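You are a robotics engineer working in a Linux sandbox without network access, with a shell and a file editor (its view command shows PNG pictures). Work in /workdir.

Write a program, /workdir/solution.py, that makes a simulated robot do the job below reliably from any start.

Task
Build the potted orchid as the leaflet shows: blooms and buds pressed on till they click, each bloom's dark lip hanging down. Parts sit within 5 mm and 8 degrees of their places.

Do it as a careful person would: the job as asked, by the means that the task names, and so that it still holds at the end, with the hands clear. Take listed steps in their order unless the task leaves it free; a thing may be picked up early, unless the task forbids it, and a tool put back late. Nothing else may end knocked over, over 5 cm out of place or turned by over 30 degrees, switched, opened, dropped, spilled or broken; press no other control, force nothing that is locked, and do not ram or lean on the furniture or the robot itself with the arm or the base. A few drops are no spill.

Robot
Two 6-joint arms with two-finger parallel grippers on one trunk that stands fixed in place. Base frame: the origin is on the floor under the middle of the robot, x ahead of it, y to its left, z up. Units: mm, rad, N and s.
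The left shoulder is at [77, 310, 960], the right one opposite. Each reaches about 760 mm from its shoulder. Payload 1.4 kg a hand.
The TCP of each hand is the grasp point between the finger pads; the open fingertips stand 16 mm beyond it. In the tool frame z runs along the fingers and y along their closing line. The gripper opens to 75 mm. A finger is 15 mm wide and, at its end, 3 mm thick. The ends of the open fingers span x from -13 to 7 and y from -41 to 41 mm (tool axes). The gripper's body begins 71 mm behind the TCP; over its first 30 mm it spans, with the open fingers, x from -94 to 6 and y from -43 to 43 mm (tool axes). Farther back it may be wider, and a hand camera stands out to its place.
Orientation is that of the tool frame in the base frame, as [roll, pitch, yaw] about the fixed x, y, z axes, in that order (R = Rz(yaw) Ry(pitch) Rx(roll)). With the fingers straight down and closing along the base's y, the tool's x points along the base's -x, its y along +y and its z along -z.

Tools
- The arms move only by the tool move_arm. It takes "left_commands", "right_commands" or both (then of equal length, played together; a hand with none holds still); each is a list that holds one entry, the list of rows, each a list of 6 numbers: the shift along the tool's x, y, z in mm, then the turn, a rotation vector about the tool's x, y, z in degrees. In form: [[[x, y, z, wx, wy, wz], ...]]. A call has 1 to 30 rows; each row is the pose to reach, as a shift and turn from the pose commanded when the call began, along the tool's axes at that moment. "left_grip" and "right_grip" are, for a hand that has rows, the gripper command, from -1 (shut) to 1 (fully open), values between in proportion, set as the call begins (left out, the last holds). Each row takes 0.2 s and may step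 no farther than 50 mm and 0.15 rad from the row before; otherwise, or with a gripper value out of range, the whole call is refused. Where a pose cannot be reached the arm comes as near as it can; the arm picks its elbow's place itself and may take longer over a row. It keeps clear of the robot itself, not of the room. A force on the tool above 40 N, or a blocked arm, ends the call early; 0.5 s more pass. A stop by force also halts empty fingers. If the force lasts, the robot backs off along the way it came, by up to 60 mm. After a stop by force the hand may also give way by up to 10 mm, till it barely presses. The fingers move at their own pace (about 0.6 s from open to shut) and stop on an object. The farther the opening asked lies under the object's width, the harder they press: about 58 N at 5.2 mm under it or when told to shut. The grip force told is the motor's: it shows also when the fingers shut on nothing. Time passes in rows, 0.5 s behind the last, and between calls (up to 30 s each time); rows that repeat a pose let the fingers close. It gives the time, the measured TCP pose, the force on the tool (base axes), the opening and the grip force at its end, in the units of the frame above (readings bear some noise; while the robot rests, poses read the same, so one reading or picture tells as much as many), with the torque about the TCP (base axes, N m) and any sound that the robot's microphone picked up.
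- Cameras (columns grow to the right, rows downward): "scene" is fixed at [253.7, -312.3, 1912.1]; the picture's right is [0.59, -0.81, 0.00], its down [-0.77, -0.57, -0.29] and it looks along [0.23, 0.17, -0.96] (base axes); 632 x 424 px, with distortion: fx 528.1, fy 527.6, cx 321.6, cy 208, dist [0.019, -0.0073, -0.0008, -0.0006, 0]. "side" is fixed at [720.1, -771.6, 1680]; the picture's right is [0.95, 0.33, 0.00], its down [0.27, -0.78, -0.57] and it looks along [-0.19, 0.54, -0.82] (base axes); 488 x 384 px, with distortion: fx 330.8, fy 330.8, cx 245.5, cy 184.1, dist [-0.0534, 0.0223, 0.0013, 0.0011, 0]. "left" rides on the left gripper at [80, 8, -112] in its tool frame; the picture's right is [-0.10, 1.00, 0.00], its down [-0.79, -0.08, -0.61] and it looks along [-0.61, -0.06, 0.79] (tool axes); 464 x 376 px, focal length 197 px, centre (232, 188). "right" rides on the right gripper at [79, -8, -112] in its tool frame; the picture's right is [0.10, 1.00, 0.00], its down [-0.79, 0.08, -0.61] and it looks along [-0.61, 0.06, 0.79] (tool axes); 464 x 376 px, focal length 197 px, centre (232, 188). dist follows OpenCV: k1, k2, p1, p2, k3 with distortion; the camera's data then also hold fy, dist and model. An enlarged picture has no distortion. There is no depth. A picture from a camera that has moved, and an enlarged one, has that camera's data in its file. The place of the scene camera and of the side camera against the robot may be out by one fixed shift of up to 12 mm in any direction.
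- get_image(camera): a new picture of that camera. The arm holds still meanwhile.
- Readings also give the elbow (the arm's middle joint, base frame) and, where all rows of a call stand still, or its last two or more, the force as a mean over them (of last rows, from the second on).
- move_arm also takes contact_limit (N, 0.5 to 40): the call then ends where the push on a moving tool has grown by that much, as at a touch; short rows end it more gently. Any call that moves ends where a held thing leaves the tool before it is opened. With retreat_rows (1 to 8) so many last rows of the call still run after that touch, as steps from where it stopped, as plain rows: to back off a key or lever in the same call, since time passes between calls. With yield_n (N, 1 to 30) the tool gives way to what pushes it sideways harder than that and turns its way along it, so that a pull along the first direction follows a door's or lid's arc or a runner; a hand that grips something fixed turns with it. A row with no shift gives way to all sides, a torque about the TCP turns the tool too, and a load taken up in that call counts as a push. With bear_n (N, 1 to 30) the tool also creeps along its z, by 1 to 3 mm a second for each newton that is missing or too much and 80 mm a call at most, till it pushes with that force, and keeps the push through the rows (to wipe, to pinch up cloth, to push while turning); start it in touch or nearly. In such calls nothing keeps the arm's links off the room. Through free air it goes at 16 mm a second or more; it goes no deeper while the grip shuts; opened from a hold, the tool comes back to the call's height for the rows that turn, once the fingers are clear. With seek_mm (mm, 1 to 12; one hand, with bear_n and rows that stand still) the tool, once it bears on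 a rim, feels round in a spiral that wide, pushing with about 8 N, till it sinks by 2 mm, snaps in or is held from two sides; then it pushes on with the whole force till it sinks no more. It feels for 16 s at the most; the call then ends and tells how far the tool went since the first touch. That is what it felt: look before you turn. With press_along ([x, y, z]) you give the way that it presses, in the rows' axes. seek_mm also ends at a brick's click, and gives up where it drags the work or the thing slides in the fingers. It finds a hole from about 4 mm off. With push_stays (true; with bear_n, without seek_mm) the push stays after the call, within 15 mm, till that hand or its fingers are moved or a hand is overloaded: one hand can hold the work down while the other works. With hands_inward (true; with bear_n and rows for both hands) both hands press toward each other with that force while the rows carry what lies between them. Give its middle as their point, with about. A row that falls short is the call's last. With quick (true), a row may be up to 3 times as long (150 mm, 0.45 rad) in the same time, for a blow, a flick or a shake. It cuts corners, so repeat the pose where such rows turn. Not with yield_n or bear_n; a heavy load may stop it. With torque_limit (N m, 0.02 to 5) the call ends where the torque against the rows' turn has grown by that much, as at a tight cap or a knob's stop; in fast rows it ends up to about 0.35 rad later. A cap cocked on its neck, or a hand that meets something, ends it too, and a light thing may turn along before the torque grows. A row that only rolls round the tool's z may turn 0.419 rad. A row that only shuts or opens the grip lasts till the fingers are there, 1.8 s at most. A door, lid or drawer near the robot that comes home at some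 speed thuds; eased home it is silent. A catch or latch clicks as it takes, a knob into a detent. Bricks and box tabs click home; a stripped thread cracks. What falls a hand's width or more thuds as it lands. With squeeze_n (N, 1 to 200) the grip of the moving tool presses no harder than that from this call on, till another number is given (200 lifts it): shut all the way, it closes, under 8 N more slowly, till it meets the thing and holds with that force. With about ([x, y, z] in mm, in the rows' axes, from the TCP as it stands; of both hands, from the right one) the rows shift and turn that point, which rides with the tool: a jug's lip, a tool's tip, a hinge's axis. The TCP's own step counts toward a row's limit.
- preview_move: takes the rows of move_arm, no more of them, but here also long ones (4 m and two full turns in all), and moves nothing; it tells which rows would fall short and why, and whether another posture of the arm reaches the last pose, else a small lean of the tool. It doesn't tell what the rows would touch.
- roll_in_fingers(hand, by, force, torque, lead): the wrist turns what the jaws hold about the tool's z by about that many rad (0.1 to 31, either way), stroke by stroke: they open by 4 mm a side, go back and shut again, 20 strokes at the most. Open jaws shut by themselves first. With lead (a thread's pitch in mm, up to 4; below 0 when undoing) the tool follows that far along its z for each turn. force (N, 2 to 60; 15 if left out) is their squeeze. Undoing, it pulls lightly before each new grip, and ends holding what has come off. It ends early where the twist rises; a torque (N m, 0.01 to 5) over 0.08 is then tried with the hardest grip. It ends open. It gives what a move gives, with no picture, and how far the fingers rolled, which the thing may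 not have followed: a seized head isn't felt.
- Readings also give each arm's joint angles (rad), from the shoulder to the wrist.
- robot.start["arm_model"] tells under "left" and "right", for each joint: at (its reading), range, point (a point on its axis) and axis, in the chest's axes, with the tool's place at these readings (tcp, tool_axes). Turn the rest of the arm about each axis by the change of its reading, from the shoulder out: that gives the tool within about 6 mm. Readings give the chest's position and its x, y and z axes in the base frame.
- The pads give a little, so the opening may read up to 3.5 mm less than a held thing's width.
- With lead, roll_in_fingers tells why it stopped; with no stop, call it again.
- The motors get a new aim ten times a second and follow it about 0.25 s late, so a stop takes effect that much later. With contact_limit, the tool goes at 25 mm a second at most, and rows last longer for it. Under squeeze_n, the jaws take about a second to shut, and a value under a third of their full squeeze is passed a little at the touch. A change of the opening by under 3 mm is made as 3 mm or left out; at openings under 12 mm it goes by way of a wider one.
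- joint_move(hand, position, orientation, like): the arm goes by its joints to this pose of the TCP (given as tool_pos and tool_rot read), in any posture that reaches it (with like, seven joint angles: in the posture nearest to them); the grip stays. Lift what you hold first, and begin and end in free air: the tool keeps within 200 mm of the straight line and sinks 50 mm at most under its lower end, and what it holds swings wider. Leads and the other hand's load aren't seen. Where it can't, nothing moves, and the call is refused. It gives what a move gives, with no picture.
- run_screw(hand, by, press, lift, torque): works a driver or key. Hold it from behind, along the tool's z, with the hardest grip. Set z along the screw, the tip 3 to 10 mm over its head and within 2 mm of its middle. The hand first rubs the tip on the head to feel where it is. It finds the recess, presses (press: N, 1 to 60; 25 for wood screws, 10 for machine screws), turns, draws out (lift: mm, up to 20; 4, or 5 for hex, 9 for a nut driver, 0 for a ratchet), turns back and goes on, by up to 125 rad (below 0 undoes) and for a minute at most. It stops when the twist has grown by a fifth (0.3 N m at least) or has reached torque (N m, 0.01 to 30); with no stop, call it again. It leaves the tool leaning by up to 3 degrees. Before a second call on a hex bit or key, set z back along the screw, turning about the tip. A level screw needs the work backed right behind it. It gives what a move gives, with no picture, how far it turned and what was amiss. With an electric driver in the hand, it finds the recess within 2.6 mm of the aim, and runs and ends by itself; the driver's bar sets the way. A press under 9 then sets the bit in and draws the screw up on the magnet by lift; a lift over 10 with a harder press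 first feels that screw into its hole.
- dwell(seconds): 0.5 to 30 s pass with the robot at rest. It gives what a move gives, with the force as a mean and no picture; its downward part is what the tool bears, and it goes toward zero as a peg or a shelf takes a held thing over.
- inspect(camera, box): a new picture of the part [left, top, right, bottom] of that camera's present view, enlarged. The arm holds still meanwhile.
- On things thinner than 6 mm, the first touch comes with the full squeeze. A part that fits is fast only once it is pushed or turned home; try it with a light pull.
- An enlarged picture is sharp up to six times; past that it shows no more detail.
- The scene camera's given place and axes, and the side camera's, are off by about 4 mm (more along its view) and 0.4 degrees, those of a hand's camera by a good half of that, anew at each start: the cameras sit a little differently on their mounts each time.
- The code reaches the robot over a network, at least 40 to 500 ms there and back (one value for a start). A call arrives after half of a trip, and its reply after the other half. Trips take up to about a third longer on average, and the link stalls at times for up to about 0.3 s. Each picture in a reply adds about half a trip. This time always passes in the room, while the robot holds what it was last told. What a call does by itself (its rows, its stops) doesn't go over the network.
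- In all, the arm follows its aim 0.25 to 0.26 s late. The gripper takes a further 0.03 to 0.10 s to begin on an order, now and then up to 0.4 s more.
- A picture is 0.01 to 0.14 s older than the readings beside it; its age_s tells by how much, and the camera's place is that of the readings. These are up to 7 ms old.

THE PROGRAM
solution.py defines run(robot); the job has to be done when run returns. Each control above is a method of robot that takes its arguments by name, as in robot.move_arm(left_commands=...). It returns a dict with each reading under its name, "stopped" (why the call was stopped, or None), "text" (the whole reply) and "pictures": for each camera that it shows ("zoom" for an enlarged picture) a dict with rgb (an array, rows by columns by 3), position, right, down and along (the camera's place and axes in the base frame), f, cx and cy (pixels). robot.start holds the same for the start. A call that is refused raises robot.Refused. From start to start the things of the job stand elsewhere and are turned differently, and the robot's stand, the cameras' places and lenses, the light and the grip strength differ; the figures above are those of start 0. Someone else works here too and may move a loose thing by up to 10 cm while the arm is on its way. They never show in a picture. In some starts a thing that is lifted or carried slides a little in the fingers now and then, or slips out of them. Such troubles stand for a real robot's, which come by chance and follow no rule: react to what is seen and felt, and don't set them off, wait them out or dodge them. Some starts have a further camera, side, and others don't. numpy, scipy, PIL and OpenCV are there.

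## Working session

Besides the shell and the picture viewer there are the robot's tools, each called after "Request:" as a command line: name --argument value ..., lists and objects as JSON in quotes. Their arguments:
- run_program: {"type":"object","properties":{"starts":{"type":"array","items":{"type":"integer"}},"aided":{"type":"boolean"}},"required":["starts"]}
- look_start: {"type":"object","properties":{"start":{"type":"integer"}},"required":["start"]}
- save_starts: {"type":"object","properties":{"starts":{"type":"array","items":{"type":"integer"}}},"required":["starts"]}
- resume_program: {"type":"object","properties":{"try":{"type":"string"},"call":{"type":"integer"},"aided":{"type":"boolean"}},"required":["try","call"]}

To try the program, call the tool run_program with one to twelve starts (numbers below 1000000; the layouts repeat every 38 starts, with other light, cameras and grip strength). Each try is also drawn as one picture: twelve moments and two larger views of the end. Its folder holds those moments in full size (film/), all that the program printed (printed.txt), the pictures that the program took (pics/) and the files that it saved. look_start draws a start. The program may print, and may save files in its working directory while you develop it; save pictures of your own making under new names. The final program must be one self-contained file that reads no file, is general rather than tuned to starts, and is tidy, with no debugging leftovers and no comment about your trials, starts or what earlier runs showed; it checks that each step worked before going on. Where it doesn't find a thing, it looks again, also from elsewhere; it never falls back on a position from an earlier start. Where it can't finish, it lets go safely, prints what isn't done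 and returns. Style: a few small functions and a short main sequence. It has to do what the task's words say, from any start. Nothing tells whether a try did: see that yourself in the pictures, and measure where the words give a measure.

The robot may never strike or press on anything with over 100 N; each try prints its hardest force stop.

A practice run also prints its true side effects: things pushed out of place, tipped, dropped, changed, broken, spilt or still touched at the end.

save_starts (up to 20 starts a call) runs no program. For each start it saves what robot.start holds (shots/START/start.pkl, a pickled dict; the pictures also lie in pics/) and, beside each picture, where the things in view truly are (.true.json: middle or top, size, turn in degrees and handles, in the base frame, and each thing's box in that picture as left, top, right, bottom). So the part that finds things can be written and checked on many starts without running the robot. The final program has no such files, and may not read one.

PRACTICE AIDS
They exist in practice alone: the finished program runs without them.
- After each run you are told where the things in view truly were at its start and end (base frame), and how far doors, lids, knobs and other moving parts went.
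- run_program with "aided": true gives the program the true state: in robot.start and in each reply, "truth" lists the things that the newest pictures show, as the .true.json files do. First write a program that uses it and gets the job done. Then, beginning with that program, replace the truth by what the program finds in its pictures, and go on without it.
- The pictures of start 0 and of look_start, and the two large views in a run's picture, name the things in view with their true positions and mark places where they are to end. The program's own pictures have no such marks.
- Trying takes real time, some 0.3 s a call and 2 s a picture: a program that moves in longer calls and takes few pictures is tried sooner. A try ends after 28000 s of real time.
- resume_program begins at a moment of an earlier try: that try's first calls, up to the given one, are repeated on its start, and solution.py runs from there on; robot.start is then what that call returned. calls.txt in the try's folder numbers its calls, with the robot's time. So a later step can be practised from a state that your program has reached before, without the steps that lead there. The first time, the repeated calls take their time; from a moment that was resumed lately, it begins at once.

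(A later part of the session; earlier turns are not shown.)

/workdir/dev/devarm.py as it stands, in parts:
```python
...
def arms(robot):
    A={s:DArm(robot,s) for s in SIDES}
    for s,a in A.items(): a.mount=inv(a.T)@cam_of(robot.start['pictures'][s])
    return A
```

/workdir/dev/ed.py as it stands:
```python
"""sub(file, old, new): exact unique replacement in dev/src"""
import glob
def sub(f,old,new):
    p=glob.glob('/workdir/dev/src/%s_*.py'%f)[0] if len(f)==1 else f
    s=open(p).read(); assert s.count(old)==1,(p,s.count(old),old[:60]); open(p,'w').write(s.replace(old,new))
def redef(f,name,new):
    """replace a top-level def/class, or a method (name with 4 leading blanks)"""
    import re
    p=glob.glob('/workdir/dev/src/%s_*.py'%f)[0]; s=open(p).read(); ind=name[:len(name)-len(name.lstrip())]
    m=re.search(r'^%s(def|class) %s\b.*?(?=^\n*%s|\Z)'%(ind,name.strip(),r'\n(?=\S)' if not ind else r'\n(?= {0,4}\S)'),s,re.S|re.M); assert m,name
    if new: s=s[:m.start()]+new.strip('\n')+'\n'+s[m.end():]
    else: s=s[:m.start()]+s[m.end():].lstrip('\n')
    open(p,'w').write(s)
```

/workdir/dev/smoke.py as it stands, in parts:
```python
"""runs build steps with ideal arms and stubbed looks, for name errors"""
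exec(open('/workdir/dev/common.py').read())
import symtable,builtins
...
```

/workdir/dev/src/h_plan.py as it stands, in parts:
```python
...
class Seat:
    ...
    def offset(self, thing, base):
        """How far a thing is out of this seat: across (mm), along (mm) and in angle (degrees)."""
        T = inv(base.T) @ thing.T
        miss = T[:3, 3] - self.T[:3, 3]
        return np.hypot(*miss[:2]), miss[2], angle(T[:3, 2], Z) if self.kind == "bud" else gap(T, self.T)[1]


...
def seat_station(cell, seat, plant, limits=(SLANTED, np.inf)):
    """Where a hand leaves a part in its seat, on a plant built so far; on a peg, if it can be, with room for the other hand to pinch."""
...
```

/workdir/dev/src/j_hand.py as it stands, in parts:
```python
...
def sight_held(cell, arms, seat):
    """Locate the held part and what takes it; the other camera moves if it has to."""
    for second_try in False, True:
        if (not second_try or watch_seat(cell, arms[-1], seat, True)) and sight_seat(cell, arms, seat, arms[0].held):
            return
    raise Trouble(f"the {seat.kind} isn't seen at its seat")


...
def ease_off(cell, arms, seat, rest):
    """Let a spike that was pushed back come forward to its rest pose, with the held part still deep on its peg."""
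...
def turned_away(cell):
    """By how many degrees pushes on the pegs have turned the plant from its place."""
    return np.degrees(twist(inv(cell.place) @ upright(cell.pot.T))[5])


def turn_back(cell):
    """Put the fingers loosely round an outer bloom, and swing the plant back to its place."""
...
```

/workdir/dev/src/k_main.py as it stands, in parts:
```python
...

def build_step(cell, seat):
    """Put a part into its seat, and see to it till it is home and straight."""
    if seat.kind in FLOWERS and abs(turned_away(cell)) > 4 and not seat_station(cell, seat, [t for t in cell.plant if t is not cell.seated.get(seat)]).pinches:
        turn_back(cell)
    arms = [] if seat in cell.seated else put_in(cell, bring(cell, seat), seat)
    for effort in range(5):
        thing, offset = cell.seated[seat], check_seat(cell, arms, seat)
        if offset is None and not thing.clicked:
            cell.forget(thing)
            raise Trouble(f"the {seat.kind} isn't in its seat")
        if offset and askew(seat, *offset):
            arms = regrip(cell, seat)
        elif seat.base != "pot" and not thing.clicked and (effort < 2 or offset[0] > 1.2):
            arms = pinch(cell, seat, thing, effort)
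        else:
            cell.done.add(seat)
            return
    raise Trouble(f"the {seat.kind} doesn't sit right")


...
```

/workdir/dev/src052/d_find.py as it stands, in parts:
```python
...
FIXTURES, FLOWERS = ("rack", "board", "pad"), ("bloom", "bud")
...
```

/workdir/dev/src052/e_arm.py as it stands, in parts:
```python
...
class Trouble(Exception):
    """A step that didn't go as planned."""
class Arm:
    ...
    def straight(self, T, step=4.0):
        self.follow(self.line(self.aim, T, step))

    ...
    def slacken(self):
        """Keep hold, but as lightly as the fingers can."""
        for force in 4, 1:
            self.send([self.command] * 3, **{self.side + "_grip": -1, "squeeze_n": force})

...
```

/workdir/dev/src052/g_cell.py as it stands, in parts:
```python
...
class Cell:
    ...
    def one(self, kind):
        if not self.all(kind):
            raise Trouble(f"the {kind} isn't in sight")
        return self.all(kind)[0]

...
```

```bash
cd /workdir; nproc; sed -n 1,330p dev/src/j_hand.py
```

```text
2


# ---------------------------------------------------------------- taking things and laying them down

EMPTY = 2.0  # mm of opening under which the fingers hold nothing
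GRIP_FORCES = {"bloom": 20, "bud": 25, "long leaf": 35, "short leaf": 35, "tall spike": 45, "short spike": 45}


def come_in(arm, P):
    """Bring the fingers from their back-off to the tool pose P."""
    arm.approach(P @ shift(z=-20), -12 * P[:3, 2], 1.3, 10 * Z, 3)
    arm.enter(P, P[:3, 2])


def grasp(cell, arm, thing, k):
    """Shut the fingers on a thing with one of its grasps."""
    grasps = grasps_of(thing.kind)
    P = thing.T @ grasps.T[k]
    arm.grip(grasps.opening[k])
    cell.go(arm, arm.joints(P @ shift(z=-BACK_OFF)))
    come_in(arm, P)
    arm.tried.append((thing.kind, k))
    if gap(arm.T, P)[0] < 6:
        arm.grip(0, GRIP_FORCES[thing.kind])
    if arm.width < EMPTY or not -7 < arm.width - grasps.width[k] < 5:
        arm.grip(grasps.opening[k])
        arm.back_off(BACK_OFF)
        raise Trouble(f"the fingers missed a {thing.kind}")
    arm.take(thing)
    thing.local = shift(y=-apply(thing.local, apply(grasps.T[k], 9 * Z))[1]) @ thing.local


def check_hold(cell, arm):
    """See how the thing lies in the hand, or that it is gone."""
    thing, local = arm.held, arm.held.local
    if arm.width < EMPTY:
        arm.let_go(20)
        cell.forget(thing)
        raise Trouble(f"a {thing.kind} isn't in the hand")
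    views = close_views(cell, [arm], thing, apply(arm.T, 12 * Z), min(thing.model.radius + 18, 70))
    for pivot in 0, -70, 70, -140, 140:
        thing.local = pivoted(Y, pivot) @ local
        if locate(cell, [thing], views, 0.62 if pivot else SEEN):
            return
    thing.local = local


def comes_along(cell, arm, rack, foot):
    """Whether the rack has come up with a leaf that was lifted from a place in it."""
    views = [cell.photo(arm, foot, 110)]
    found = max((refine(cell.estimates([rack], views, [T]))[0] for T in (rack.T, shift(*LIFT) @ rack.T)), key=lambda e: e.share)
    return found.share > GLIMPSED and apply(found.T @ inv(rack.T), foot)[2] > foot[2] + 12


def lift(cell, arm):
    """Lift what a hand has grasped. A leaf that is wedged in the rack is lowered again and rocked free."""
    start, foot, t = arm.aim, arm.held.T[:3, 3], np.linspace(0, 1, 60)
    racks = [rack for rack in cell.all("rack") if "leaf" in arm.held.kind and ground([rack], foot[None])[0] > foot[2] + 8]
    for degrees in 0, 3, 4.5, 6:
        if degrees:
            rocked = [shift(*foot + (12 + 16 * s) * Z) @ turn(X, degrees * np.sin(6 * np.pi * s)) @ turn(Y, degrees * np.sin(10 * np.pi * s)) for s in t]
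            arm.follow(arm.joints(np.array(rocked) @ shift(*-foot - 12 * Z) @ start))
        arm.straight(shift(*LIFT) @ start, 5.0)
        if not any(comes_along(cell, arm, rack, foot) for rack in racks):
            return
        arm.straight(start)
    release(cell, arm)
    raise Trouble("a leaf is wedged in the rack")


def pick_up(cell, thing, goal, relayed=False):
    """Lift a thing with a grasp that suits a goal. Return the arm, or None if a close look shows that there is no such grasp."""
    kind, (cost, arm, k) = thing.kind, best_grasp(cell, thing, goal, relayed=relayed)
    if cost < np.inf:
        thing = examine(cell, arm, thing, thing.T @ grasps_of(kind).T[k])
        if not thing:
            raise Trouble(f"a {kind} isn't where it was")
        cost, arm, k = best_grasp(cell, thing, goal, [arm], relayed)
    if cost == np.inf:
        return None
    grasp(cell, arm, thing, k)
    lift(cell, arm)
    check_hold(cell, arm)
    return arm


def hand_over(cell, giver, goal):
    """Pass the held thing to the other hand, which takes it so that it can go to a goal. Return that arm."""
    thing, taker, grasps = giver.held, cell.other(giver), grasps_of(giver.held.kind)
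    T, k = find_meeting(cell, giver, goal)
    cell.go(giver, giver.joints(T))
    check_hold(cell, giver)
    cell.go(taker, taker.joints(thing.T @ grasps.T[k] @ shift(z=-BACK_OFF)))
    if not look(cell, [taker, giver], [thing], apply(thing.T @ grasps.T[k], 9 * Z), min(thing.model.radius + 18, 70)):
        raise Trouble(f"the {taker.side} camera doesn't see the {thing.kind} in the other hand")
    grasp(cell, taker, thing, k)
    giver.let_go(giver.width + 15, taker)
    giver.back_off(BACK_OFF)
    check_hold(cell, taker)
    return taker


def release(cell, arm, base=None):
    """Stop pressing, open as far as there is room, and draw back."""
    arm.relax()
    openings = np.maximum(arm.width + np.array([20, 16, 11]), 14)
    room = cell.space().clearance(carry(np.tile(arm.T, (3, 1, 1)), hand_balls(openings)), 2, False)
    arm.let_go(openings[room.argmax()], base)
    arm.back_off(BACK_OFF)


def lay_down(cell, arm, T):
    """Lay the held thing down at a pose, or as near above it as the hand can go."""
    cell.go(arm, arm.joints(shift(*LIFT) @ T @ inv(arm.held.local)))
    check_hold(cell, arm)
    P = T @ inv(arm.held.local)
    balls = carry(P[None], hand_balls(arm.width + 12))[0]
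    sunk = (ground(cell.things, balls[:, :3]) + balls[:, 3] - balls[:, 2]).max()
    arm.enter(shift(z=max(sunk, 0) + 2.5) @ P, -Z)
    release(cell, arm)


def rake(cell, thing):
    """Draw a thing that no hand reaches nearer with the tang of a long leaf, and see where it has got to."""
    hooks = hook_poses(cell, thing)
    arm = fetch(cell, "long leaf", Station(hooks, 50 * hooks[0, :3, 0], cell.space()))
    start, end = longest_stroke(cell, arm, hooks, 130 if thing.kind in STEMS else 80)
    cell.go(arm, arm.joints(shift(*LIFT) @ start @ inv(arm.held.local)))
    check_hold(cell, arm)
    for T in shift(*LIFT) @ start, start, end, shift(*LIFT) @ end @ shift(-5):
        arm.straight(T @ inv(arm.held.local), 3.0)
    thing.T = end @ inv(start) @ thing.T
    lay_down(cell, arm, find_spare_place(cell, arm))
    search(cell)


def move_aside(cell, thing, stopover):
    """Lay a thing down at a stopover. If none was found, look closely, and rake in what is hard to get at. Tell whether to go on."""
    if stopover is None:
        planned = best_grasp(cell, thing, None)[0] < np.inf
        risky = planned and barely_reached(cell, thing, [])
        thing = examine(cell, cell.nearer(thing.middle), thing)
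        if not thing or best_grasp(cell, thing, None)[0] < np.inf and not risky:
            return not (thing and planned)
        if thing.kind == "long leaf" or not cell.loose("long leaf"):
            return False
        rake(cell, thing)
    elif arm := pick_up(cell, thing, stopover):
        lay_down(cell, arm, stopover.poses[0])
    return True


def fetch(cell, kind, goal):
    """Take a loose thing of a kind so that it can go to a goal, and return the arm."""
    for detours in range(5):
        thing, way = choose_way(cell, cell.loose(kind) or sweep(cell, kind), goal, DETOUR * (1 + 2 * detours))
        if way not in (DIRECT, RELAYED):
            if not move_aside(cell, thing, way):
                raise Trouble(f"no hand gets hold of a {kind}")
        elif arm := pick_up(cell, thing, goal, way is RELAYED):
            return hand_over(cell, arm, goal) if way is RELAYED else arm
    raise Trouble(f"no grasp takes a {kind} to its place")


# ---------------------------------------------------------------- moving the pot

FLAT = 40  # degrees of tilt from which a hand's camera is too low to see the soil between the fingers
POT_GRIPS = [(turn(Z, yaw) @ shift(max(tilt - 30, 0) / 5, 0, SOIL - np.interp(tilt, (35, 70), (5, 1))) @ turn(Y, 180 - tilt) @ shift(-1, 0, -15),
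              53.5 if yaw % 180 else 65.5, tilt)  # fingertips in two opposite slots, their opening and their tilt
             for yaw in range(0, 360, 90) for tilt in (-5, 5, 15, 25, 35, 45, 52, 58, 64, 70)]


def clear_away(cell, track=np.zeros((0, 3))):
    """Move aside what lies in the pot's track, behind its place, barely in reach or cramped by the pot; without a track, by the plant."""
    plant, last, staying = finished_plant(cell.place if len(track) else cell.pot.T), {seat.kind: i for i, seat in enumerate(SEATS)}, []
    lee = apply(plant[0].T, box(range(60, 300, 15), range(-165, 170, 15), [0]))

    def hinders(thing):
        if in_track(thing, track):
            return True
        built = plant[:1 if len(track) else last[thing.kind] + 1]
        later = easiest(cell.arms, thing.kind, lying_station(cell, thing, cell.space(without=[thing, cell.pot], more=built)))
        bearable = -0.3 if thing.kind not in STEMS and in_track(thing, lee) else 1.5
        return later >= best_grasp(cell, thing, None)[0] + bearable or barely_reached(cell, thing, built)

    for _ in range(16):
        things = sorted((t for t in cell.things if t.loose and t not in staying), key=lambda t: t.middle[0])
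        staying += itertools.takewhile(lambda t: not hinders(t), things)
        thing = next((t for t in things if t not in staying), None)
        if thing is None:
            break
        future, shunned = plant[:last[thing.kind] + 1], track if thing.kind in STEMS else np.r_[track, lee]
        if not move_aside(cell, thing, find_stopover(cell, thing, seat_station(cell, SEATS[last[thing.kind]], future), shunned, future)[1]):
            staying.append(thing)
    if any(t.loose and in_track(t, track) for t in cell.things):
        raise Trouble("something stays in the pot's way")


def choose_pot_grip(cell, path):
    """The arm, grip and opening that take the pot farthest along a path, and that part of the path. A flat hand takes it a short way only."""
    space, options = cell.space(without=[cell.pot]), []
    for arm in cell.arms:
        for grip, opening, tilt in POT_GRIPS:
            poses = np.r_[[shift(z=30) @ cell.pot.T, cell.pot.T], path[:14] if tilt > FLAT else path] @ grip
            margin = np.where(space.room(arm, poses, opening) > 8, arm.kin.inverse(poses)[1], 0)
            n = np.r_[margin > 0.06, False].argmin()
            options.append((n + margin[:n].min(initial=1) - max(tilt - FLAT, 0) / 50, arm, grip, opening, path[:max(n - 2, 0)]))
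    _, arm, grip, opening, stretch = max(options, key=lambda option: option[0])
    if not len(stretch):
        raise Trouble("no hand can move the pot")
    return arm, grip, opening, stretch


def sight_soil(cell, arm, anew=False):
    """Locate the pot, from where the camera is or from a place nearby that is above the soil."""
    soil = apply(cell.pot.T, SOIL * Z)
    if anew:
        qs, sights = cell.viewpoints(arm, soil, (15, 0, 120), cell.space())
        cell.go(arm, qs[(travel(qs, arm.q) + 3000 * np.maximum(sights[:, 2] + 0.6, 0)).argmin()])
    if not look(cell, [arm], [cell.pot], soil, 70):
        raise Trouble("the pot isn't where it was")


def drag_pot(cell, path):
    """Hook the fingertips into two slots, and slide the pot along a path as far as that grip allows."""
    pot = cell.pot
    arm, grip, opening, path = choose_pot_grip(cell, path)
    flat = angle(grip[:3, 2], -Z) > FLAT
    cell.park(cell.other(arm))
    arm.grip(opening)
    cell.go(arm, arm.joints(shift(z=28) @ pot.T @ grip))
    if flat:
        sight_soil(cell, arm, True)
        cell.go(arm, arm.joints(shift(z=28) @ pot.T @ grip))
    for height in 14, 9:
        if not flat:
            sight_soil(cell, arm)
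        arm.approach(shift(z=height) @ pot.T @ grip, 10 * Z, 0.8, 15 * Z, 3)
    try:
        arm.enter(shift(z=-4 * flat) @ pot.T @ grip, -Z)
        arm.grip(0, 40)
        if abs(arm.width - opening + 3.5) > 2.5:
            raise Trouble("the fingertips missed the pot's slots")
        held = inv(arm.T) @ pot.T
        arm.follow(arm.joints(shift(z=pot.T[2, 3] - TABLE + 2 - 6 * flat) @ path @ inv(held)))
        pot.T = upright(arm.T @ held, 7)
        for _ in range(0 if flat else 5):
            sight_soil(cell, arm)
            held, behind = inv(arm.T) @ pot.T, twist(inv(pot.T) @ path[-1]) * [1, 1, 0, 0, 0, 1]
            if np.hypot(*behind[:2]) < 3 and abs(behind[5]) < 0.025:
                break
            arm.straight(pot.T @ untwist(0.9 * behind) @ inv(pot.T) @ arm.aim, 3.0)
            pot.T = upright(arm.T @ held, 7)
    finally:
        arm.straight(arm.T)
        arm.grip(opening)
        arm.straight(shift(z=35) @ arm.aim, 5.0)
    sight_soil(cell, arm, flat)


def place_pot(cell):
    """Bring the pot to where both hands can work on the whole plant."""
    if cell.place is None:
        cell.place = choose_pot_place(cell)
    track = pot_track(cell.pot.T, cell.place)
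    shoved = [rack for rack in cell.all("rack") if (ground([rack], track) > TABLE).any()]
    ahead = [points[ground(shoved, points) == TABLE] for points in (rack.skin - SHOVE * X for rack in shoved)]
    clear_away(cell, np.concatenate([track, *ahead]))
    for _ in range(7):
        if np.less(gap(upright(cell.pot.T), cell.place), (7, 3)).all():
            break
        drag_pot(cell, pot_path(upright(cell.pot.T), cell.place))
    else:
        raise Trouble("the pot doesn't get to its place")
    if shoved:
        search(cell)


# ---------------------------------------------------------------- putting parts in

GIVE = 10.0  # degrees by which a spike and the arm give before the pot turns along


def mouth(seat, base):
    """The frame at which a part first meets its seat; z is the way out."""
    return base.T @ shift(*seat.T[:3, 3] + seat.depth * Z)


def watch_seat(cell, arm, seat, elsewhere=False):
    M = mouth(seat, cell.one(seat.base))
    heights, slant = ([4, 22], 0.6) if seat.base == "pot" else ([-6, 7], 0.15)
    return watch(cell, arm, apply(M, box([-4, 4], [-4, 4], heights)), M[:3, 2], slant, elsewhere)


def bring_pot_along(pot, spike, before):
    """Put a change of a spike's pose in the pot down to the pot, as far as the play in its slot doesn't explain it."""
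    T, root, yaw = spike.T, SPIKE_DEPTH * Y, np.degrees(np.arctan2(-spike.local[1, 2], -spike.local[0, 2]))
    turned = pot.T @ turn(Z, yaw - np.clip(yaw, -4.5, 4.5))
    pot.T = shift(*apply(T, root) - apply(turned @ before, root)) @ turned
    spike.T = T


def sight_seat(cell, arms, seat, thing):
    """Locate a part and what takes it; tell whether both are seen."""
    base = cell.one(seat.base)
    if base is cell.pot:
        return look(cell, arms, [base, thing], (mouth(seat, base)[:3, 3] + thing.T[:3, 3]) / 2 + 12 * Z, 75)
    before = base.local
    seen = look(cell, arms, [base, thing], (mouth(seat, base)[:3, 3] + thing.middle) / 2, 48)
    bring_pot_along(cell.pot, base, before)
    return seen


def sight_held(cell, arms, seat):
    """Locate the held part and what takes it; the other camera moves if it has to."""
    for second_try in False, True:
        if (not second_try or watch_seat(cell, arms[-1], seat, True)) and sight_seat(cell, arms, seat, arms[0].held):
            return
    raise Trouble(f"the {seat.kind} isn't seen at its seat")


def choose_variant(cell, arm, seat, goal):
    """The way round in which the held part goes into its seat most easily, or None if it lies badly in the hand."""
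    base, space, to_tool = cell.one(seat.base), cell.space(), inv(arm.held.local)
    poses = [base.T @ shift(z=height) @ seat.variants @ to_tool for height in (seat.slack, seat.depth + HOVER)]
    room = np.minimum(*[space.room(arm, T, arm.width + 11, enough=8) for T in poses])
    cost = np.minimum(strain(arm, poses[0]), 2) + np.minimum(goal.crowding(arm, goal.poses @ to_tool, np.full(len(room), arm.width + 10)), 4)
    merit = np.where(room > -3, room - 2 * cost - travel(arm.kin.inverse(poses[1])[0], arm.q) / 400, -np.inf)
    return seat.variants[merit.argmax()] if room.max() > -3 else None
```

```bash
cd /workdir; sed -n 330,560p dev/src/j_hand.py
```

```text
def nearest_variant(seat, thing, base):
    return min(seat.variants, key=lambda variant: gap(base.T @ variant, thing.T)[1])


def trial_pose(base, variant, misses):
    """A part's seated pose; after misses, one that is a little aside, each time another way."""
    return base.T @ shift(*turn(Z, 137 * misses)[:3, 0] * min(0.4 * misses, 1.6)) @ variant


def off_the_table(cell, arm, P, inside_by):
    """A tool pose, turned about the pads if the hand's camera would come down on the table: the deeper the held part is in, the farther."""
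    poses = P @ np.array([pivoted(Y, degrees) for degrees in np.arange(0, 3 + 2.5 * max(inside_by, 0), 2)])
    room = Space(cell.table, [t for t in cell.things if t.kind in FIXTURES]).clearance(carry(poses, BODY_BALLS), 4)
    if room.max() < -3:
        raise Trouble(f"the {arm.held.kind} has turned too far in the hand")
    return poses[room.argmax()]


def work_in(cell, arms, seat, variant, tip_will_do=False):
    """Work the held part into its seat by short pushes, looking after each. Where it catches, aim off against its drift."""
    arm, thing, base, firm = arms[0], arms[0].held, cell.one(seat.base), seat.base == "pot"
    last, stuck, pushes, misses, hindered, hover, drift, drawn_from = np.inf, 0, 0, 0, 0, 5 if firm else 2, np.zeros(3), None
    for _ in range(36):
        across, along, degrees = seat.offset(thing, base)
        stuck, last, inside_by = stuck + 1 if along > last - 0.7 else 0, along, seat.depth - along
        caught, true = across < 4 + firm + 3 * (inside_by > 14) and inside_by > 3.5 + 2 * firm, degrees < 4.5 + stuck
        if caught and (along < seat.slack and (true or seat.kind == "bud") or stuck > 2 and inside_by > 15 * firm):
            return
        if tip_will_do and pushes > 1 and across < 1 and inside_by > 1.6 and true:
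            return
        way, goal, to_tool = base.T[:3, 2], trial_pose(base, variant, misses), inv(thing.local)
        aside = np.cross(way, np.cross(thing.T[:3, 3] - goal[:3, 3], way))
        astray, clung_at, drawn_from = np.linalg.norm(aside), drawn_from if inside_by > 2 else None, None
        if clung_at is not None:
            arm.straight(clung_at, 2.5)
            if across < 4.5 + firm or hindered > 1:
                return sight_held(cell, arms, seat)
            arm.straight(shift(*8 * aside / astray - 8 * hindered * arm.T[:3, 2]) @ arm.aim, 2.5)
            hindered += 1
        elif caught:
            goal, sunk = between(thing.T, goal, 5 / max(degrees, 5)), variant[2, :3] * inside_by / 2
            goal = shift(*apply(thing.T, sunk) - apply(goal, sunk) - way * min(along + 1 + 2 * firm, 14)) @ goal
            arm.wiggle(off_the_table(cell, arm, goal @ to_tool, inside_by), -way, 1.2, min(3.0 * stuck + 2, 12) * firm)
        elif pushes < (5 if firm and inside_by > 1.5 else 3) and inside_by > -4 - hover and astray < (3 if pushes else 1.5 + 0.5 * firm) and degrees < 4 + pushes:
            step = 4.5 + (0 if firm else 1.5 * pushes) - min(inside_by, 0)
            force = min(4.0 * pushes, 12) if firm and inside_by > -0.7 else 0
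            goal = shift(*way * max(along - step, -1 - 2 * stuck) - drift * (inside_by < 1.5)) @ goal
            arm.wiggle(off_the_table(cell, arm, goal @ to_tool, inside_by), -way, 1.2 + 0.3 * pushes, force)
            pushes += 1
        else:
            if pushes and inside_by < 1.5 and astray > 2:
                drift = drift + aside * (0.7 if seat.kind in STEMS else 0.25)
            misses, pushes, last = misses + (pushes > 0), 0, np.inf
            if inside_by > -1:
                arm.relax()
                drawn_from = arm.aim
                arm.straight(shift(*way * (inside_by + 12) + (0 if firm else aside / max(astray / 2, 1))) @ arm.aim, 2.5)
            else:
                goal = shift(*way * (seat.depth + (hover if degrees < 10 else HOVER))) @ trial_pose(base, variant, misses)
                hindered += arm.approach(goal @ to_tool, 10 * way, 0.7 + 0.6 * firm, thing.local[:3, 3], 3) > 3 + firm
        if hindered > 3 or misses > 6:
            break
        sight_held(cell, arms, seat)
    raise Trouble(f"the {seat.kind} doesn't go in")


def ease_off(cell, arms, seat, rest):
    """Let a spike that was pushed back come forward to its rest pose, with the held part still deep on its peg."""
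    arm, spike = arms[0], cell.one(seat.base)
    for _ in range(5):
        bent = (inv(spike.T @ seat.T) @ rest @ seat.T)[2, 3]
        if bent < 2 or seat.offset(arm.held, spike)[1] > 3.1:
            break
        arm.straight(shift(*spike.T[:3, 2] * np.clip(bent / 2, 1.5, 3)) @ arm.aim, 0.6)
        sight_held(cell, arms, seat)
    if (along := seat.offset(arm.held, spike)[1]) > 3.5:
        arm.straight(shift(*spike.T[:3, 2] * (2.5 - along)) @ arm.aim, 0.6)


def press_home(cell, arms, seat, variant):
    """Set the held part on its peg and pinch it on with the other hand. Failing that, leave it so that the spike doesn't fling it off."""
    thing, rest = arms[0].held, cell.one(seat.base).T
    work_in(cell, arms, seat, variant, True)
    for effort in range(4):
        with contextlib.suppress(Trouble):
            pinch(cell, seat, thing, effort)
        if thing.clicked:
            return
        sight_held(cell, arms, seat)
        work_in(cell, arms, seat, variant)
        ease_off(cell, arms, seat, rest)
    arms[0].slacken()


def bring(cell, seat):
    """Fetch a part and hold it before its seat. Return the arm."""
    goal = seat_station(cell, seat, cell.plant)
    arm = fetch(cell, seat.kind, goal)
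    if choose_variant(cell, arm, seat, goal) is None:
        arm = hand_over(cell, arm, goal)
    variant = choose_variant(cell, arm, seat, goal)
    if variant is None:
        raise Trouble(f"the {seat.kind} lies badly in the hand")
    cell.go(arm, arm.joints(cell.one(seat.base).T @ shift(z=seat.depth + HOVER) @ variant @ inv(arm.held.local)))
    return arm


def put_in(cell, arm, seat):
    """Work the part that a hand holds at its seat in while the other camera watches, press it home and let go. Return the arms that see it."""
    thing, base, helper = arm.held, cell.one(seat.base), cell.other(arm)
    arms, variant = [arm, helper], nearest_variant(seat, thing, base)
    try:
        if not watch_seat(cell, helper, seat):
            raise Trouble(f"the {helper.side} camera can't watch the {seat.kind} go in")
        sight_held(cell, arms, seat)
        (work_in if base is cell.pot else press_home)(cell, arms, seat, variant)
    except Trouble:
        arm.straight(shift(*base.T[:3, 2] * max(seat.depth + HOVER - seat.offset(thing, base)[1], 0)) @ arm.aim)
        raise
    arm.heard = ""
    release(cell, arm, base)
    thing.local[:2, 3], thing.clicked = seat.T[:2, 3], thing.clicked and "pop" not in arm.heard
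    if thing.clicked:
        thing.local = variant.copy()
    cell.seated[seat] = thing
    return arms if base is cell.pot else [arm]


def askew(seat, along, degrees):
    return degrees > 7.5 or along > 3.5 and seat.base == "pot"


def check_seat(cell, arms, seat):
    """How far a part is out of its seat (along, degrees), seen from where some cameras are or else from elsewhere; None if it isn't there.

    One that has clicked but looks askew is looked at from a second place.
    """
    thing, doubted = cell.seated[seat], False
    nearest = min(cell.arms, key=lambda arm: np.linalg.norm(arm.eye[:3, 3] - thing.middle))
    for arm, elsewhere in (None, False), (nearest, False), (cell.other(nearest), False), (nearest, True):
        if (watch_seat(cell, arm, seat, elsewhere or doubted) if arm else arms) and sight_seat(cell, [arm] if arm else arms, seat, thing):
            across, along, degrees = seat.offset(thing, thing.parent)
            if across < 5 and along < seat.depth:
                if doubted or not (thing.clicked and askew(seat, along, degrees)):
                    return along, degrees
                doubted = True
        thing.local = nearest_variant(seat, thing, thing.parent)
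    return None


def regrip(cell, seat):
    """Take hold of a part that sits askew or short, and work it in again."""
    thing = cell.seated[seat]
    cost, arm, k = best_grasp(cell, thing, None)
    if cost == np.inf:
        raise Trouble(f"no hand gets at the {seat.kind} in its seat")
    grasp(cell, arm, thing, k)
    del cell.seated[seat]
    return put_in(cell, arm, seat)


def aim_pinch(cell, arm, seat, thing, P):
    """A tool pose at a peg, set right by a look. While the other hand holds the part, its own view of things is kept."""
    spike, holder, known = cell.one(seat.base), thing.parent, [(part, part.local) for part in cell.things]
    on_spike = inv(spike.T) @ P
    thing.attach(spike)
    sight_seat(cell, [arm], seat, thing)
    P, thing.parent = spike.T @ on_spike, holder
    for part, local in known if holder is not spike else ():
        part.local = local
    return P


def pinch(cell, seat, thing, effort=0):
    """Squeeze a bloom or bud onto its peg, harder and harder till it clicks; the other hand may still hold it. Return the arm."""
    spike, opening, free = cell.one(seat.base), pinch_opening(seat.kind), [arm for arm in cell.arms if not arm.held]
    space = cell.space() if thing.parent is spike else cell.space(balls=thing.parent.balls(thing.parent.q)[0], berth=0)
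    halfway = spike.T @ seat.T @ shift(z=np.clip(seat.offset(thing, spike)[1] / 2 - 2, 0, 2))
    poses, cost = clear_pinches(cell.table, seat.kind, halfway, [t for t in cell.plant if t is not thing], np.inf)
    cost, arm, k = cheapest(free, lambda arm: rank_pinches(arm, seat.kind, poses, cost + effort * cell.rng.random(len(cost)), space))
    if cost == np.inf:
        raise Trouble(f"no hand gets to pinch the {seat.kind}")
    arm.setbacks.append(arm.joints(poses[k]))
    arm.grip(opening)
    cell.go(arm, arm.joints(poses[k] @ shift(z=-BACK_OFF)))
    start, arm.heard = arm.aim, ""
    try:
        come_in(arm, aim_pinch(cell, arm, seat, thing, poses[k]))
        for force in 34, 45, 58:
            if not arm.snapped:
                arm.grip(0, force)
    finally:
        thing.clicked = arm.snapped
        arm.grip(opening)
        arm.straight(start, 7.0)
        thing.clicked = arm.snapped
    return [arm]


def turned_away(cell):
    """By how many degrees pushes on the pegs have turned the plant from its place."""
    return np.degrees(twist(inv(cell.place) @ upright(cell.pot.T))[5])


def turn_back(cell):
    """Put the fingers loosely round an outer bloom, and swing the plant back to its place."""
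    pot, degrees, opening = cell.pot, -turned_away(cell), pinch_opening("bloom")
    swings = upright(pot.T) @ np.array([turn(Z, a) for a in np.linspace(0, degrees + GIVE * np.sign(degrees), 16)]) @ inv(upright(pot.T))
    for seat in sorted((s for s in cell.done if s.kind == "bloom" and abs(s.T[0, 3]) > 60), key=lambda s: -abs(s.T[0, 3])):
        bloom = cell.seated[seat]
        poses, costs = clear_pinches(cell.table, "bloom", bloom.T, [t for t in cell.plant if t is not bloom])
        cost, arm, k = cheapest(cell.arms, lambda arm: rank_pinches(arm, "bloom", poses, costs + strain(arm, swings[-1] @ poses), cell.space()))
        if cost < np.inf:
            break
    else:
        return
    cell.park(cell.other(arm))
    arm.grip(opening)
    cell.go(arm, arm.joints(poses[k] @ shift(z=-BACK_OFF)))
    come_in(arm, aim_pinch(cell, arm, seat, bloom, poses[k]))
    try:
        arm.grip(opening - PINCH_ROOM + 3, 10)
        arm.follow(arm.joints(np.r_[swings, swings[:-6:-1]] @ arm.aim))
        pot.T = pot.T @ turn(Z, degrees)
    finally:
        arm.grip(opening)
        arm.back_off(BACK_OFF)
    check_seat(cell, [], next(s for s in SEATS if s.kind == seat.base))
```

```bash
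cd /workdir; cat dev/src/i_look.py
```

```text
# ---------------------------------------------------------------- looking closely

SURE, SEEN, GLIMPSED = 0.7, 0.42, 0.34  # shares of a thing's outline that a picture has to bear out; least before the dark soil
AGREED = 0.25  # the share under which one of two views shows that a thing was moved between them
STAND_OFF = 70.0
PIVOTS = (Y, -15), (Y, 15), (Y, -32), (Y, 32), (X, -20), (X, 20)  # ways in which a thing may have turned between the pads


def coarse(view, factor):
    small = copy.copy(view)
    size = (view.shape[1] // factor, view.shape[0] // factor)
    whole = np.s_[:size[1] * factor, :size[0] * factor]
    small.rgb = cv2.resize(view.rgb[whole], size, interpolation=cv2.INTER_AREA)
    small.depth = cv2.resize(view.depth[whole], size, interpolation=cv2.INTER_NEAREST)
    small.f, small.centre, small.shape = view.f / factor, (view.centre + 0.5) / factor - 0.5, size[::-1]
    small.maps, small.blur = {}, 0.5
    return small


def refine(estimates):
    """Fit from coarse to fine."""
    sharp = [e.views for e in estimates]
    for e in estimates:
        e.views = [coarse(view, int(np.clip(round(view.scale(apply(e.T, e.model.middle)) / 1.6), 1, 6))) for view in e.views]
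    fit(estimates, (10, 7, 4))
    moved = [view.camera for view in estimates[0].views]
    for e, views in zip(estimates, sharp):
        e.views = views
    return fit(estimates, (8, 5, 4, 3), moved)


def sighted_pose(cell, views, thing):
    """A thing's pose shifted to where some views show it together with all that sits on it."""
    axes = np.concatenate([view.camera[:3, :2].T for view in views])
    shifts = np.concatenate([sighted_shift(view, cell.shapes(thing)) for view in views])
    return shift(*np.linalg.solve(axes.T @ axes + 0.05 * np.eye(3), axes.T @ shifts)) @ thing.T


def other_guesses(cell, views, thing):
    """Poses worth trying for a thing that isn't quite where it was expected."""
    view = cell.masked(views[0], thing)
    T = slide(view, thing.model, thing.T, 25)
    rolled = [T @ turn(Z, roll) for roll in range(30, 360, 30) if thing.kind == "bloom"]
    if isinstance(thing.parent, Arm):
        pivots = PIVOTS[:4] if "leaf" in thing.kind and len(views) > 1 else PIVOTS
        return [T] + rolled + [slide(view, thing.model, thing.parent.T @ pivoted(*pivot) @ thing.local, 18) for pivot in pivots]
    if thing.kind in STEMS and thing.parent:
        outward = np.sign(STEMS[thing.kind][-1, 0])
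        swung = [thing.T @ turn(Y, outward * yaw) @ turn(X, -tilt) for yaw, tilt in ((3.5, 0), (-3.5, 0), (1, 2), (-1, -2), (4, 3))]
        return [T, sighted_pose(cell, views, thing)] + swung
    if not thing.loose:
        return [T, sighted_pose(cell, views, thing)] + rolled
    slid = apply(T, thing.model.middle)
    resting = guesses(view, [thing.kind], thing.middle, 30)[:4] if thing.kind not in STEMS else []
    return ([shift(*view.at_height(view.project(slid), thing.middle[2]) - slid) @ T]
            + [along_sight(view, kind, U, cell.things) for _, kind, U in resting])


def locate(cell, things, views, least=SEEN):
    """Set the poses of things, bases first, from some views; tell whether they show them. The pot may be hidden by what sits in it."""
    found = refine(cell.estimates(things, views))
    if min(e.share for e in found) < SURE:
        starts = []
        for thing, first in zip(things, found):
            poses = other_guesses(cell, views, thing) if first.share < SURE else []
            others = [refine(cell.estimates([thing], views, [T]))[0] for T in poses]
            starts.append(max([first] + others, key=lambda e: e.share + 0.08 * (e is first)))
        if starts != found:
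            found = refine(cell.estimates(things, views, [e.T for e in starts]))
    seen = [e for thing, e in zip(things, found) if e.share > (GLIMPSED if things[0].kind == "pot" and isinstance(thing.parent, Arm) else least)]
    for thing, e in zip(things, found):
        if any(e in (part, part.base) for part in seen):
            thing.T = e.T
    return all(e in seen or thing.kind == "pot" and len(things) > 1 for thing, e in zip(things, found))


def close_views(cell, arms, thing, point, radius):
    """Views that show things as the first arm has to reach them. A second camera tells how they lie to each other.

    As the arms don't quite agree, it takes its bearings from the first hand if that holds something, else from a thing.
    """
    first = arms[0]
    marks = [(gripper_model(first.width), first.T), *cell.shapes(first.held)] if first.held else cell.shapes(thing)
    views = [cell.photo(arm, point, radius, () if arm is first else marks) for arm in arms]
    for view, doubt in zip(views, (0.2, 2)):
        view.doubt = view.doubt * doubt
    return views


def look(cell, arms, things, point, radius):
    return locate(cell, things, close_views(cell, arms, things[0], point, radius))


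def patches(cell, view, kind):
    """A view without the known things that look like a kind, and points on the lines of sight to what is left of its colour."""
    view, colour = view.copy(), MODELS[kind].colours[0]
    for thing in cell.things:
        if thing.kind in ("bloom", "leaflet") or thing.kind in RESTS and kind != "bloom":
            view.hide(thing.model, thing.T, 4 * view.scale(thing.middle))
    return view, [point for area, point, _ in blobs(view, colour, cell.table)[:4] if area > SEARCH[colour][0] / 2]


def find_stray(cell, kind, views):
    """Add a thing that two views show where none is known, however it lies. Return it, if there is one."""
    (first, ones), (second, others) = (patches(cell, view, kind) for view in views)
    eyes, radius = [view.camera[:3, 3] for view in views], MODELS[kind].radius
    for one, other in itertools.product(ones, others):
        rays = unit([one - eyes[0], eyes[1] - other])
        lengths, miss = np.linalg.lstsq(rays.T, eyes[1] - eyes[0], rcond=None)[:2]
        thing = Thing(kind, shift(*eyes[0] + lengths[0] * rays[0] - MODELS[kind].middle))
        if miss.sum() < (radius / 2 + 3) ** 2 and -radius / 2 < thing.middle[2] - TABLE < 250:
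            poses = [T for view in (first, second) for _, _, T in guesses(view, [kind], thing.middle, radius / 2 + 5, ANY_WAY)[:25]]
            found = max((refine(cell.estimates([thing], views, [T]))[0] for T in poses), key=lambda e: e.share)
            thing.T, alike = found.T, [t for t in cell.things if t.model.colours == thing.model.colours]
            if found.share > 0.48 and found.worst > AGREED and all(np.linalg.norm(t.middle - thing.middle) > radius / 2 for t in alike):
                cell.things.append(thing)
                return thing
    return None


def locate_fixtures(cell, thing, views):
    """Set the poses of the boards, pads or rack that a thing lies beside, if some views of the thing show them."""
    for fixture in [t for t in cell.things if ground([t], thing.skin, 30).max() > ground([t], thing.middle[None], -10)[0]]:
        prior = leeway(fixture.T, (4, 4, 2), (0.1, 0.1, 1), apply(inv(fixture.T), thing.middle))
        found, = refine([Estimate(fixture.model, fixture.T, prior, [cell.masked(view, fixture) for view in views])])
        if found.share > 0.5:
            fixture.T = settle(fixture.kind, found.T, cell.things)


def examine(cell, arm, thing, P=None):
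    """Locate a loose thing from aside and then from short of the tool pose P, or from above. Return it as it is found, if it is there."""
    space, focus = cell.space(), apply(P, 9 * Z) if thing.kind in STEMS and P is not None else thing.middle
    for ahead in 110, 180, 260:
        qs, sights = cell.viewpoints(arm, focus, (15, 0, ahead), space)
        if len(qs) > 3:
            break
    if not len(qs):
        raise Trouble(f"the {arm.side} camera can't get near a {thing.kind}")
    k = (sights[:, 2] if P is None else travel(qs, arm.joints(P)) + 1000 * (sights[:, 2] > -0.6)).argmin()
    end, sight = qs[k], sights[k]
    for last in () if P is None else [P @ shift(-8, 0, -STAND_OFF)]:
        if space.room(arm, last[None], arm.width)[0] > 10 and past_robot((last @ arm.mount)[:3, 3], focus):
            end, sight = arm.joints(last), unit(focus - (last @ arm.mount)[:3, 3])
    cost = 0.3 * travel(qs, arm.q) + travel(qs, end) + 3000 * np.maximum(sights @ sight - 0.83, 0) + 2000 * np.maximum(sights[:, 2] + 0.6, 0)
    views = []
    for q in qs[cost.argmin()], end:
        cell.go(arm, q)
        views.insert(0, cell.photo(arm, focus, min(thing.model.radius + 18, 85)))
    if not locate(cell, [thing], views):
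        cell.forget(thing)
        cell.missed.append(thing)
        return find_stray(cell, thing.kind, views)
    found, = refine(cell.estimates([thing], views))
    if found.worst < AGREED:
        cell.forget(thing)
        return None
    thing.T = found.T
    if thing.kind in FLOWERS:
        locate_fixtures(cell, thing, views)
    return thing


def visible(eyes, points, balls):
    """The share of the points that each eye sees past the balls."""
    rays = eyes[:, None] - points
    offsets = balls[:, :3] - points[:, None]
    along = np.einsum("epk,pbk->epb", unit(rays), offsets)
    blocked = (along > 6) & (along < np.linalg.norm(rays, axis=2)[..., None]) & (np.sum(offsets ** 2, 2) - along ** 2 < (balls[:, 3] + 1) ** 2)
    return 1 - blocked.any(2).mean(1)


def watch(cell, arm, points, axis, slant, elsewhere=False):
    """Bring a camera to where it sees some points past the other hand, at about that cosine to an axis. Tell if it got there."""
    worker, focus = cell.other(arm), points.mean(0)
    near = [t for t in cell.plant if np.linalg.norm(t.middle - focus) < t.model.radius + 80]
    balls = np.concatenate([worker.balls(worker.q)[0]] + [thing_balls(t.model, t.T, 2.5) for t in near])
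    greens = np.concatenate([thing_balls(t.model, t.T, 3) for t in cell.plant if t.kind != "bloom"])
    moves = [0 * Z, -35 * axis, -30 * axis - BACK_OFF * worker.T[:3, 2]] if worker.held else [0 * Z]
    space, options = cell.space(balls=np.concatenate([worker.balls(worker.q, load=worker.load)[0] + [*move, 0] for move in moves]), berth=18), []
    for ahead in (90, 170, 280):
        qs, sights = cell.viewpoints(arm, focus, (15, 0, ahead), space, 20)
        steep, alike, same = (np.abs(sights @ unit(v)) for v in (axis, focus - worker.eye[:3, 3], focus - arm.eye[:3, 3]))
        askew = 1 - (unit(sights - np.outer(sights @ axis, axis)) @ worker.T[:3, 1]) ** 2
        moved = 2 * same ** 8 if elsewhere else travel(qs, arm.q) / 1500
        options += zip(ahead / 250 + 3 * (steep - slant) ** 2 + alike ** 4 + askew ** 2 * bool(worker.held) + moved, qs)
    options = sorted(options, key=lambda option: option[0])[:240]
    if not options:
        return False
    cost, qs = (np.array(v) for v in zip(*options))
    eyes = (arm.kin.chain(qs)[0] @ arm.mount)[:, :3, 3]
    for weight, places, obstacles in (4, eyes, balls), (1.5, 3 * focus - 2 * eyes, greens):
        cost -= weight * np.concatenate([visible(part, points, obstacles) for part in np.array_split(places, len(eyes) // 20 + 1)])
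    for q in qs[np.argsort(cost)[:12:5]]:
        with contextlib.suppress(Trouble):
            cell.go(arm, q, yields=False)
            return True
    return False


def search(cell):
    """Fold the arms back and find anew what lies on the table. What isn't seen is taken to lie where it was."""
    unseen = None
    for which in range(len(PARKS)):
        for arm in cell.arms:
            cell.park(arm, which)
        if unseen is None:
            unseen = [t for t in cell.things if t.loose or t.kind in ("pot", "rack") and not cell.seated]
            cell.things = [t for t in cell.things if t not in unseen]
        cell.survey()
        if all(len(cell.all(kind)) == n for kind, n in COUNTS.items() if not unseen or kind not in FIXTURES):
            break
    for thing in unseen:
        alike = cell.all(thing.kind)
        if len(alike) < COUNTS[thing.kind] and all(np.linalg.norm(t.middle - thing.middle) > 30 for t in alike):
            cell.things.append(thing)


def look_down(cell, spot, shunned=Z):
    """A wide view of a spot on the table, from above but not along a shunned line of sight; None if no camera gets there."""
    arm = cell.nearer(spot)
    qs, sights = cell.viewpoints(arm, spot, (70, 0, 230), cell.space(), 30)
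    if not len(qs):
        return None
    cost = sights[:, 2] + 5 * np.maximum(sights @ shunned - 0.87, 0) + travel(qs, arm.q) / 5000 + cell.rng.random(len(qs)) / 5
    cell.go(arm, qs[cost.argmin()])
    return cell.photo(arm, spot, 130)


def sweep(cell, kind):
    """Look over the table with the hands' cameras, from the pot outward, until loose things of a kind turn up."""
    if cell.fruitless.count(kind) > 2:
        raise Trouble(f"no {kind} has turned up")
    spots = box(cell.table[0, 0] + np.array([80, 250, 420]), np.linspace(cell.table[0, 1] + 90, cell.table[1, 1] - 90, 7), [TABLE])
    for view in filter(None, (look_down(cell, spot) for spot in spots[np.argsort(np.linalg.norm(spots - cell.pot.middle, axis=1))])):
        find_things(view.copy(), cell.things, cell.table)
        for point in patches(cell, view, kind)[1][:2]:
            if not cell.loose(kind) and (second := look_down(cell, point, unit(point - view.camera[:3, 3]))):
                find_stray(cell, kind, [second, view])
        if cell.loose(kind):
            return cell.loose(kind)
    cell.fruitless.append(kind)
    raise Trouble(f"no {kind} is left on the table")
```

```bash
cd /workdir; export OMP_NUM_THREADS=1 OPENBLAS_NUM_THREADS=1
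cat > dev/e85.py <<'EOF'
import sys; sys.path.insert(0,'/workdir/dev')
from ed import *
sub('j', "            if across < 5 and along < seat.depth:\n", "            if across < 5 and -5 < along < seat.depth:\n")
sub('j', """        ease_off(cell, arms, seat, rest)
    arms[0].slacken()
""", """        ease_off(cell, arms, seat, rest)
    sight_held(cell, arms, seat)
    if seat.offset(thing, cell.one(seat.base))[1] > 5:
        raise Trouble(f"the {seat.kind} wouldn't stay on its peg")
    arms[0].slacken()
""")
sub('k', """def build_step(cell, seat):
    \"\"\"Put a part into its seat, and see to it till it is home and straight.\"\"\"
    if seat.kind in FLOWERS and abs(turned_away(cell)) > 4 and not seat_station(cell, seat, [t for t in cell.plant if t is not cell.seated.get(seat)]).pinches:
        turn_back(cell)
""", """def face_plant(cell, seat):
    \"\"\"Turn the plant back if it has turned so far that the hands can't work on a peg together.\"\"\"
    others = [part for part in cell.plant if part is not cell.seated.get(seat)]
    if seat.kind in FLOWERS and abs(turned_away(cell)) > 4 and not seat_station(cell, seat, others).pinches:
        turn_back(cell)


def build_step(cell, seat):
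    \"\"\"Put a part into its seat, and see to it till it is home and straight.\"\"\"
    face_plant(cell, seat)
""")
EOF
python dev/e85.py; timeout 300 python dev/smoke.py 1 2>&1 | tail -20; cat dev/smoke.py | head -60; diff -r dev/src052 dev/src | grep -c '^[<>]'; ls -ld --time-style=full-iso runs/05* runs/049* | awk '{print $6,$7,$9}'
```

```text
unused local __init__ wider
unused local __init__ least
unused local resting_places flat
unused local resting_places rng
unused local resting_places low
unused local resting_places high
unused local find_stopover relayed
unused local longest_stroke space
unused local clear_grasps space
unused local other_guesses outward
unused local close_views marks
unused local watch obstacles
unused local choose_variant base
unused local choose_variant space
undefined set() unused {'leaf_model', 'spike_model', 'run'}
1 True
5 True
6 True
11 True
12 True
"""runs build steps with ideal arms and stubbed looks, for name errors"""
exec(open('/workdir/dev/common.py').read())
import symtable,builtins
src=''.join(open(f).read() for f in sorted(glob.glob('/workdir/dev/src/*.py'))); top=symtable.symtable(src,'s','exec')
defined={s.get_name() for s in top.get_symbols() if s.is_assigned() or s.is_imported() or s.is_namespace()}; used=set()
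def walk(t):
    for s in t.get_symbols():
        if s.is_referenced() and s.is_global(): used.add(s.get_name())
        if t.get_type()=='function' and s.is_local() and not s.is_referenced() and not s.is_parameter() and s.get_name()!='_' and not any(s.get_name() in c.get_identifiers() for c in t.get_children()): print('unused local',t.get_name(),s.get_name())
    for c in t.get_children(): walk(c)
walk(top); print('undefined',used-defined-set(dir(builtins)),'unused',defined-used)
if len(sys.argv)>1:
    def send(s,poses,**o):
        s.command=poses[-1]; s.read=s.goal.copy(); s.pressed=False
    def grip(s,width,force=200):
        s.width=width or WID[0]; s.heard+='snap'*(force>=CLICK[0])
    Arm.send,Arm.grip=send,grip; WID=[0]; CLICK=[34]
    _grasp=grasp
    def grasp(cell,arm,thing,k): WID[0]=grasps_of(thing.kind).width[k]; _grasp(cell,arm,thing,k)
    def examine(cell,arm,thing,P=None): return thing
    def check_hold(*a): pass
    def comes_along(*a): return False
    def look(*a): return True
    for k,click in (1,34),(5,34),(6,99),(11,34),(12,34):
        cell=restore(f'/workdir/runs/048_start32/c_build_step{k:02d}.pkl'); CLICK[0]=click
        for a in cell.arms: a.tried=[]; a.setbacks=[]
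        try: build_step(cell,SEATS[k]); print(k,SEATS[k] in cell.done)
        except Trouble as e: print(k,'trouble',e)
60
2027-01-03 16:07:39.407780931 runs/049_start33
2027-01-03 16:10:01.335786917 runs/049_start34
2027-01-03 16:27:40.655831598 runs/049_start35
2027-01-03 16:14:46.131798929 runs/049_start36
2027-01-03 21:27:52.412591303 runs/050_start37
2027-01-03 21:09:29.136544769 runs/050_start68
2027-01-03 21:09:24.472544572 runs/050_start73
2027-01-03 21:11:31.196549917 runs/050_start74
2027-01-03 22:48:30.024795346 runs/051_start106
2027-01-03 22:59:59.408824423 runs/051_start39
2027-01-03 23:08:19.616845521 runs/051_start42
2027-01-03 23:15:17.640863152 runs/051_start45
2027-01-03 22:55:34.864813265 runs/051_start47
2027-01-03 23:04:19.448835391 runs/051_start48
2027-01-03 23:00:33.528825862 runs/051_start53
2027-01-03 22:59:53.508824174 runs/051_start56
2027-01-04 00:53:39.737112093 runs/052_start144
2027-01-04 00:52:25.225108950 runs/052_start76
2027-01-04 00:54:45.577114870 runs/052_start78
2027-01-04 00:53:42.957112229 runs/052_start79
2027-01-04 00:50:49.841104927 runs/052_start80
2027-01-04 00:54:05.829113193 runs/052_start81
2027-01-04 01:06:37.957144917 runs/052_start82
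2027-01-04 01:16:26.253169730 runs/052_start84
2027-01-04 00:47:56.001097595 runs/052_start87
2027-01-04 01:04:09.185138642 runs/052_start88
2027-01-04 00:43:55.593087455 runs/052_start89
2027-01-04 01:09:21.649151821 runs/052_start97
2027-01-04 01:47:52.737249299 runs/053_start135
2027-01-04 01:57:16.037273058 runs/053_start182
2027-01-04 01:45:18.497242793 runs/053_start220
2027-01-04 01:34:47.553216181 runs/053_start90
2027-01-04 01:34:47.841216193 runs/053_start92
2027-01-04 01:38:23.677225297 runs/053_start93
```

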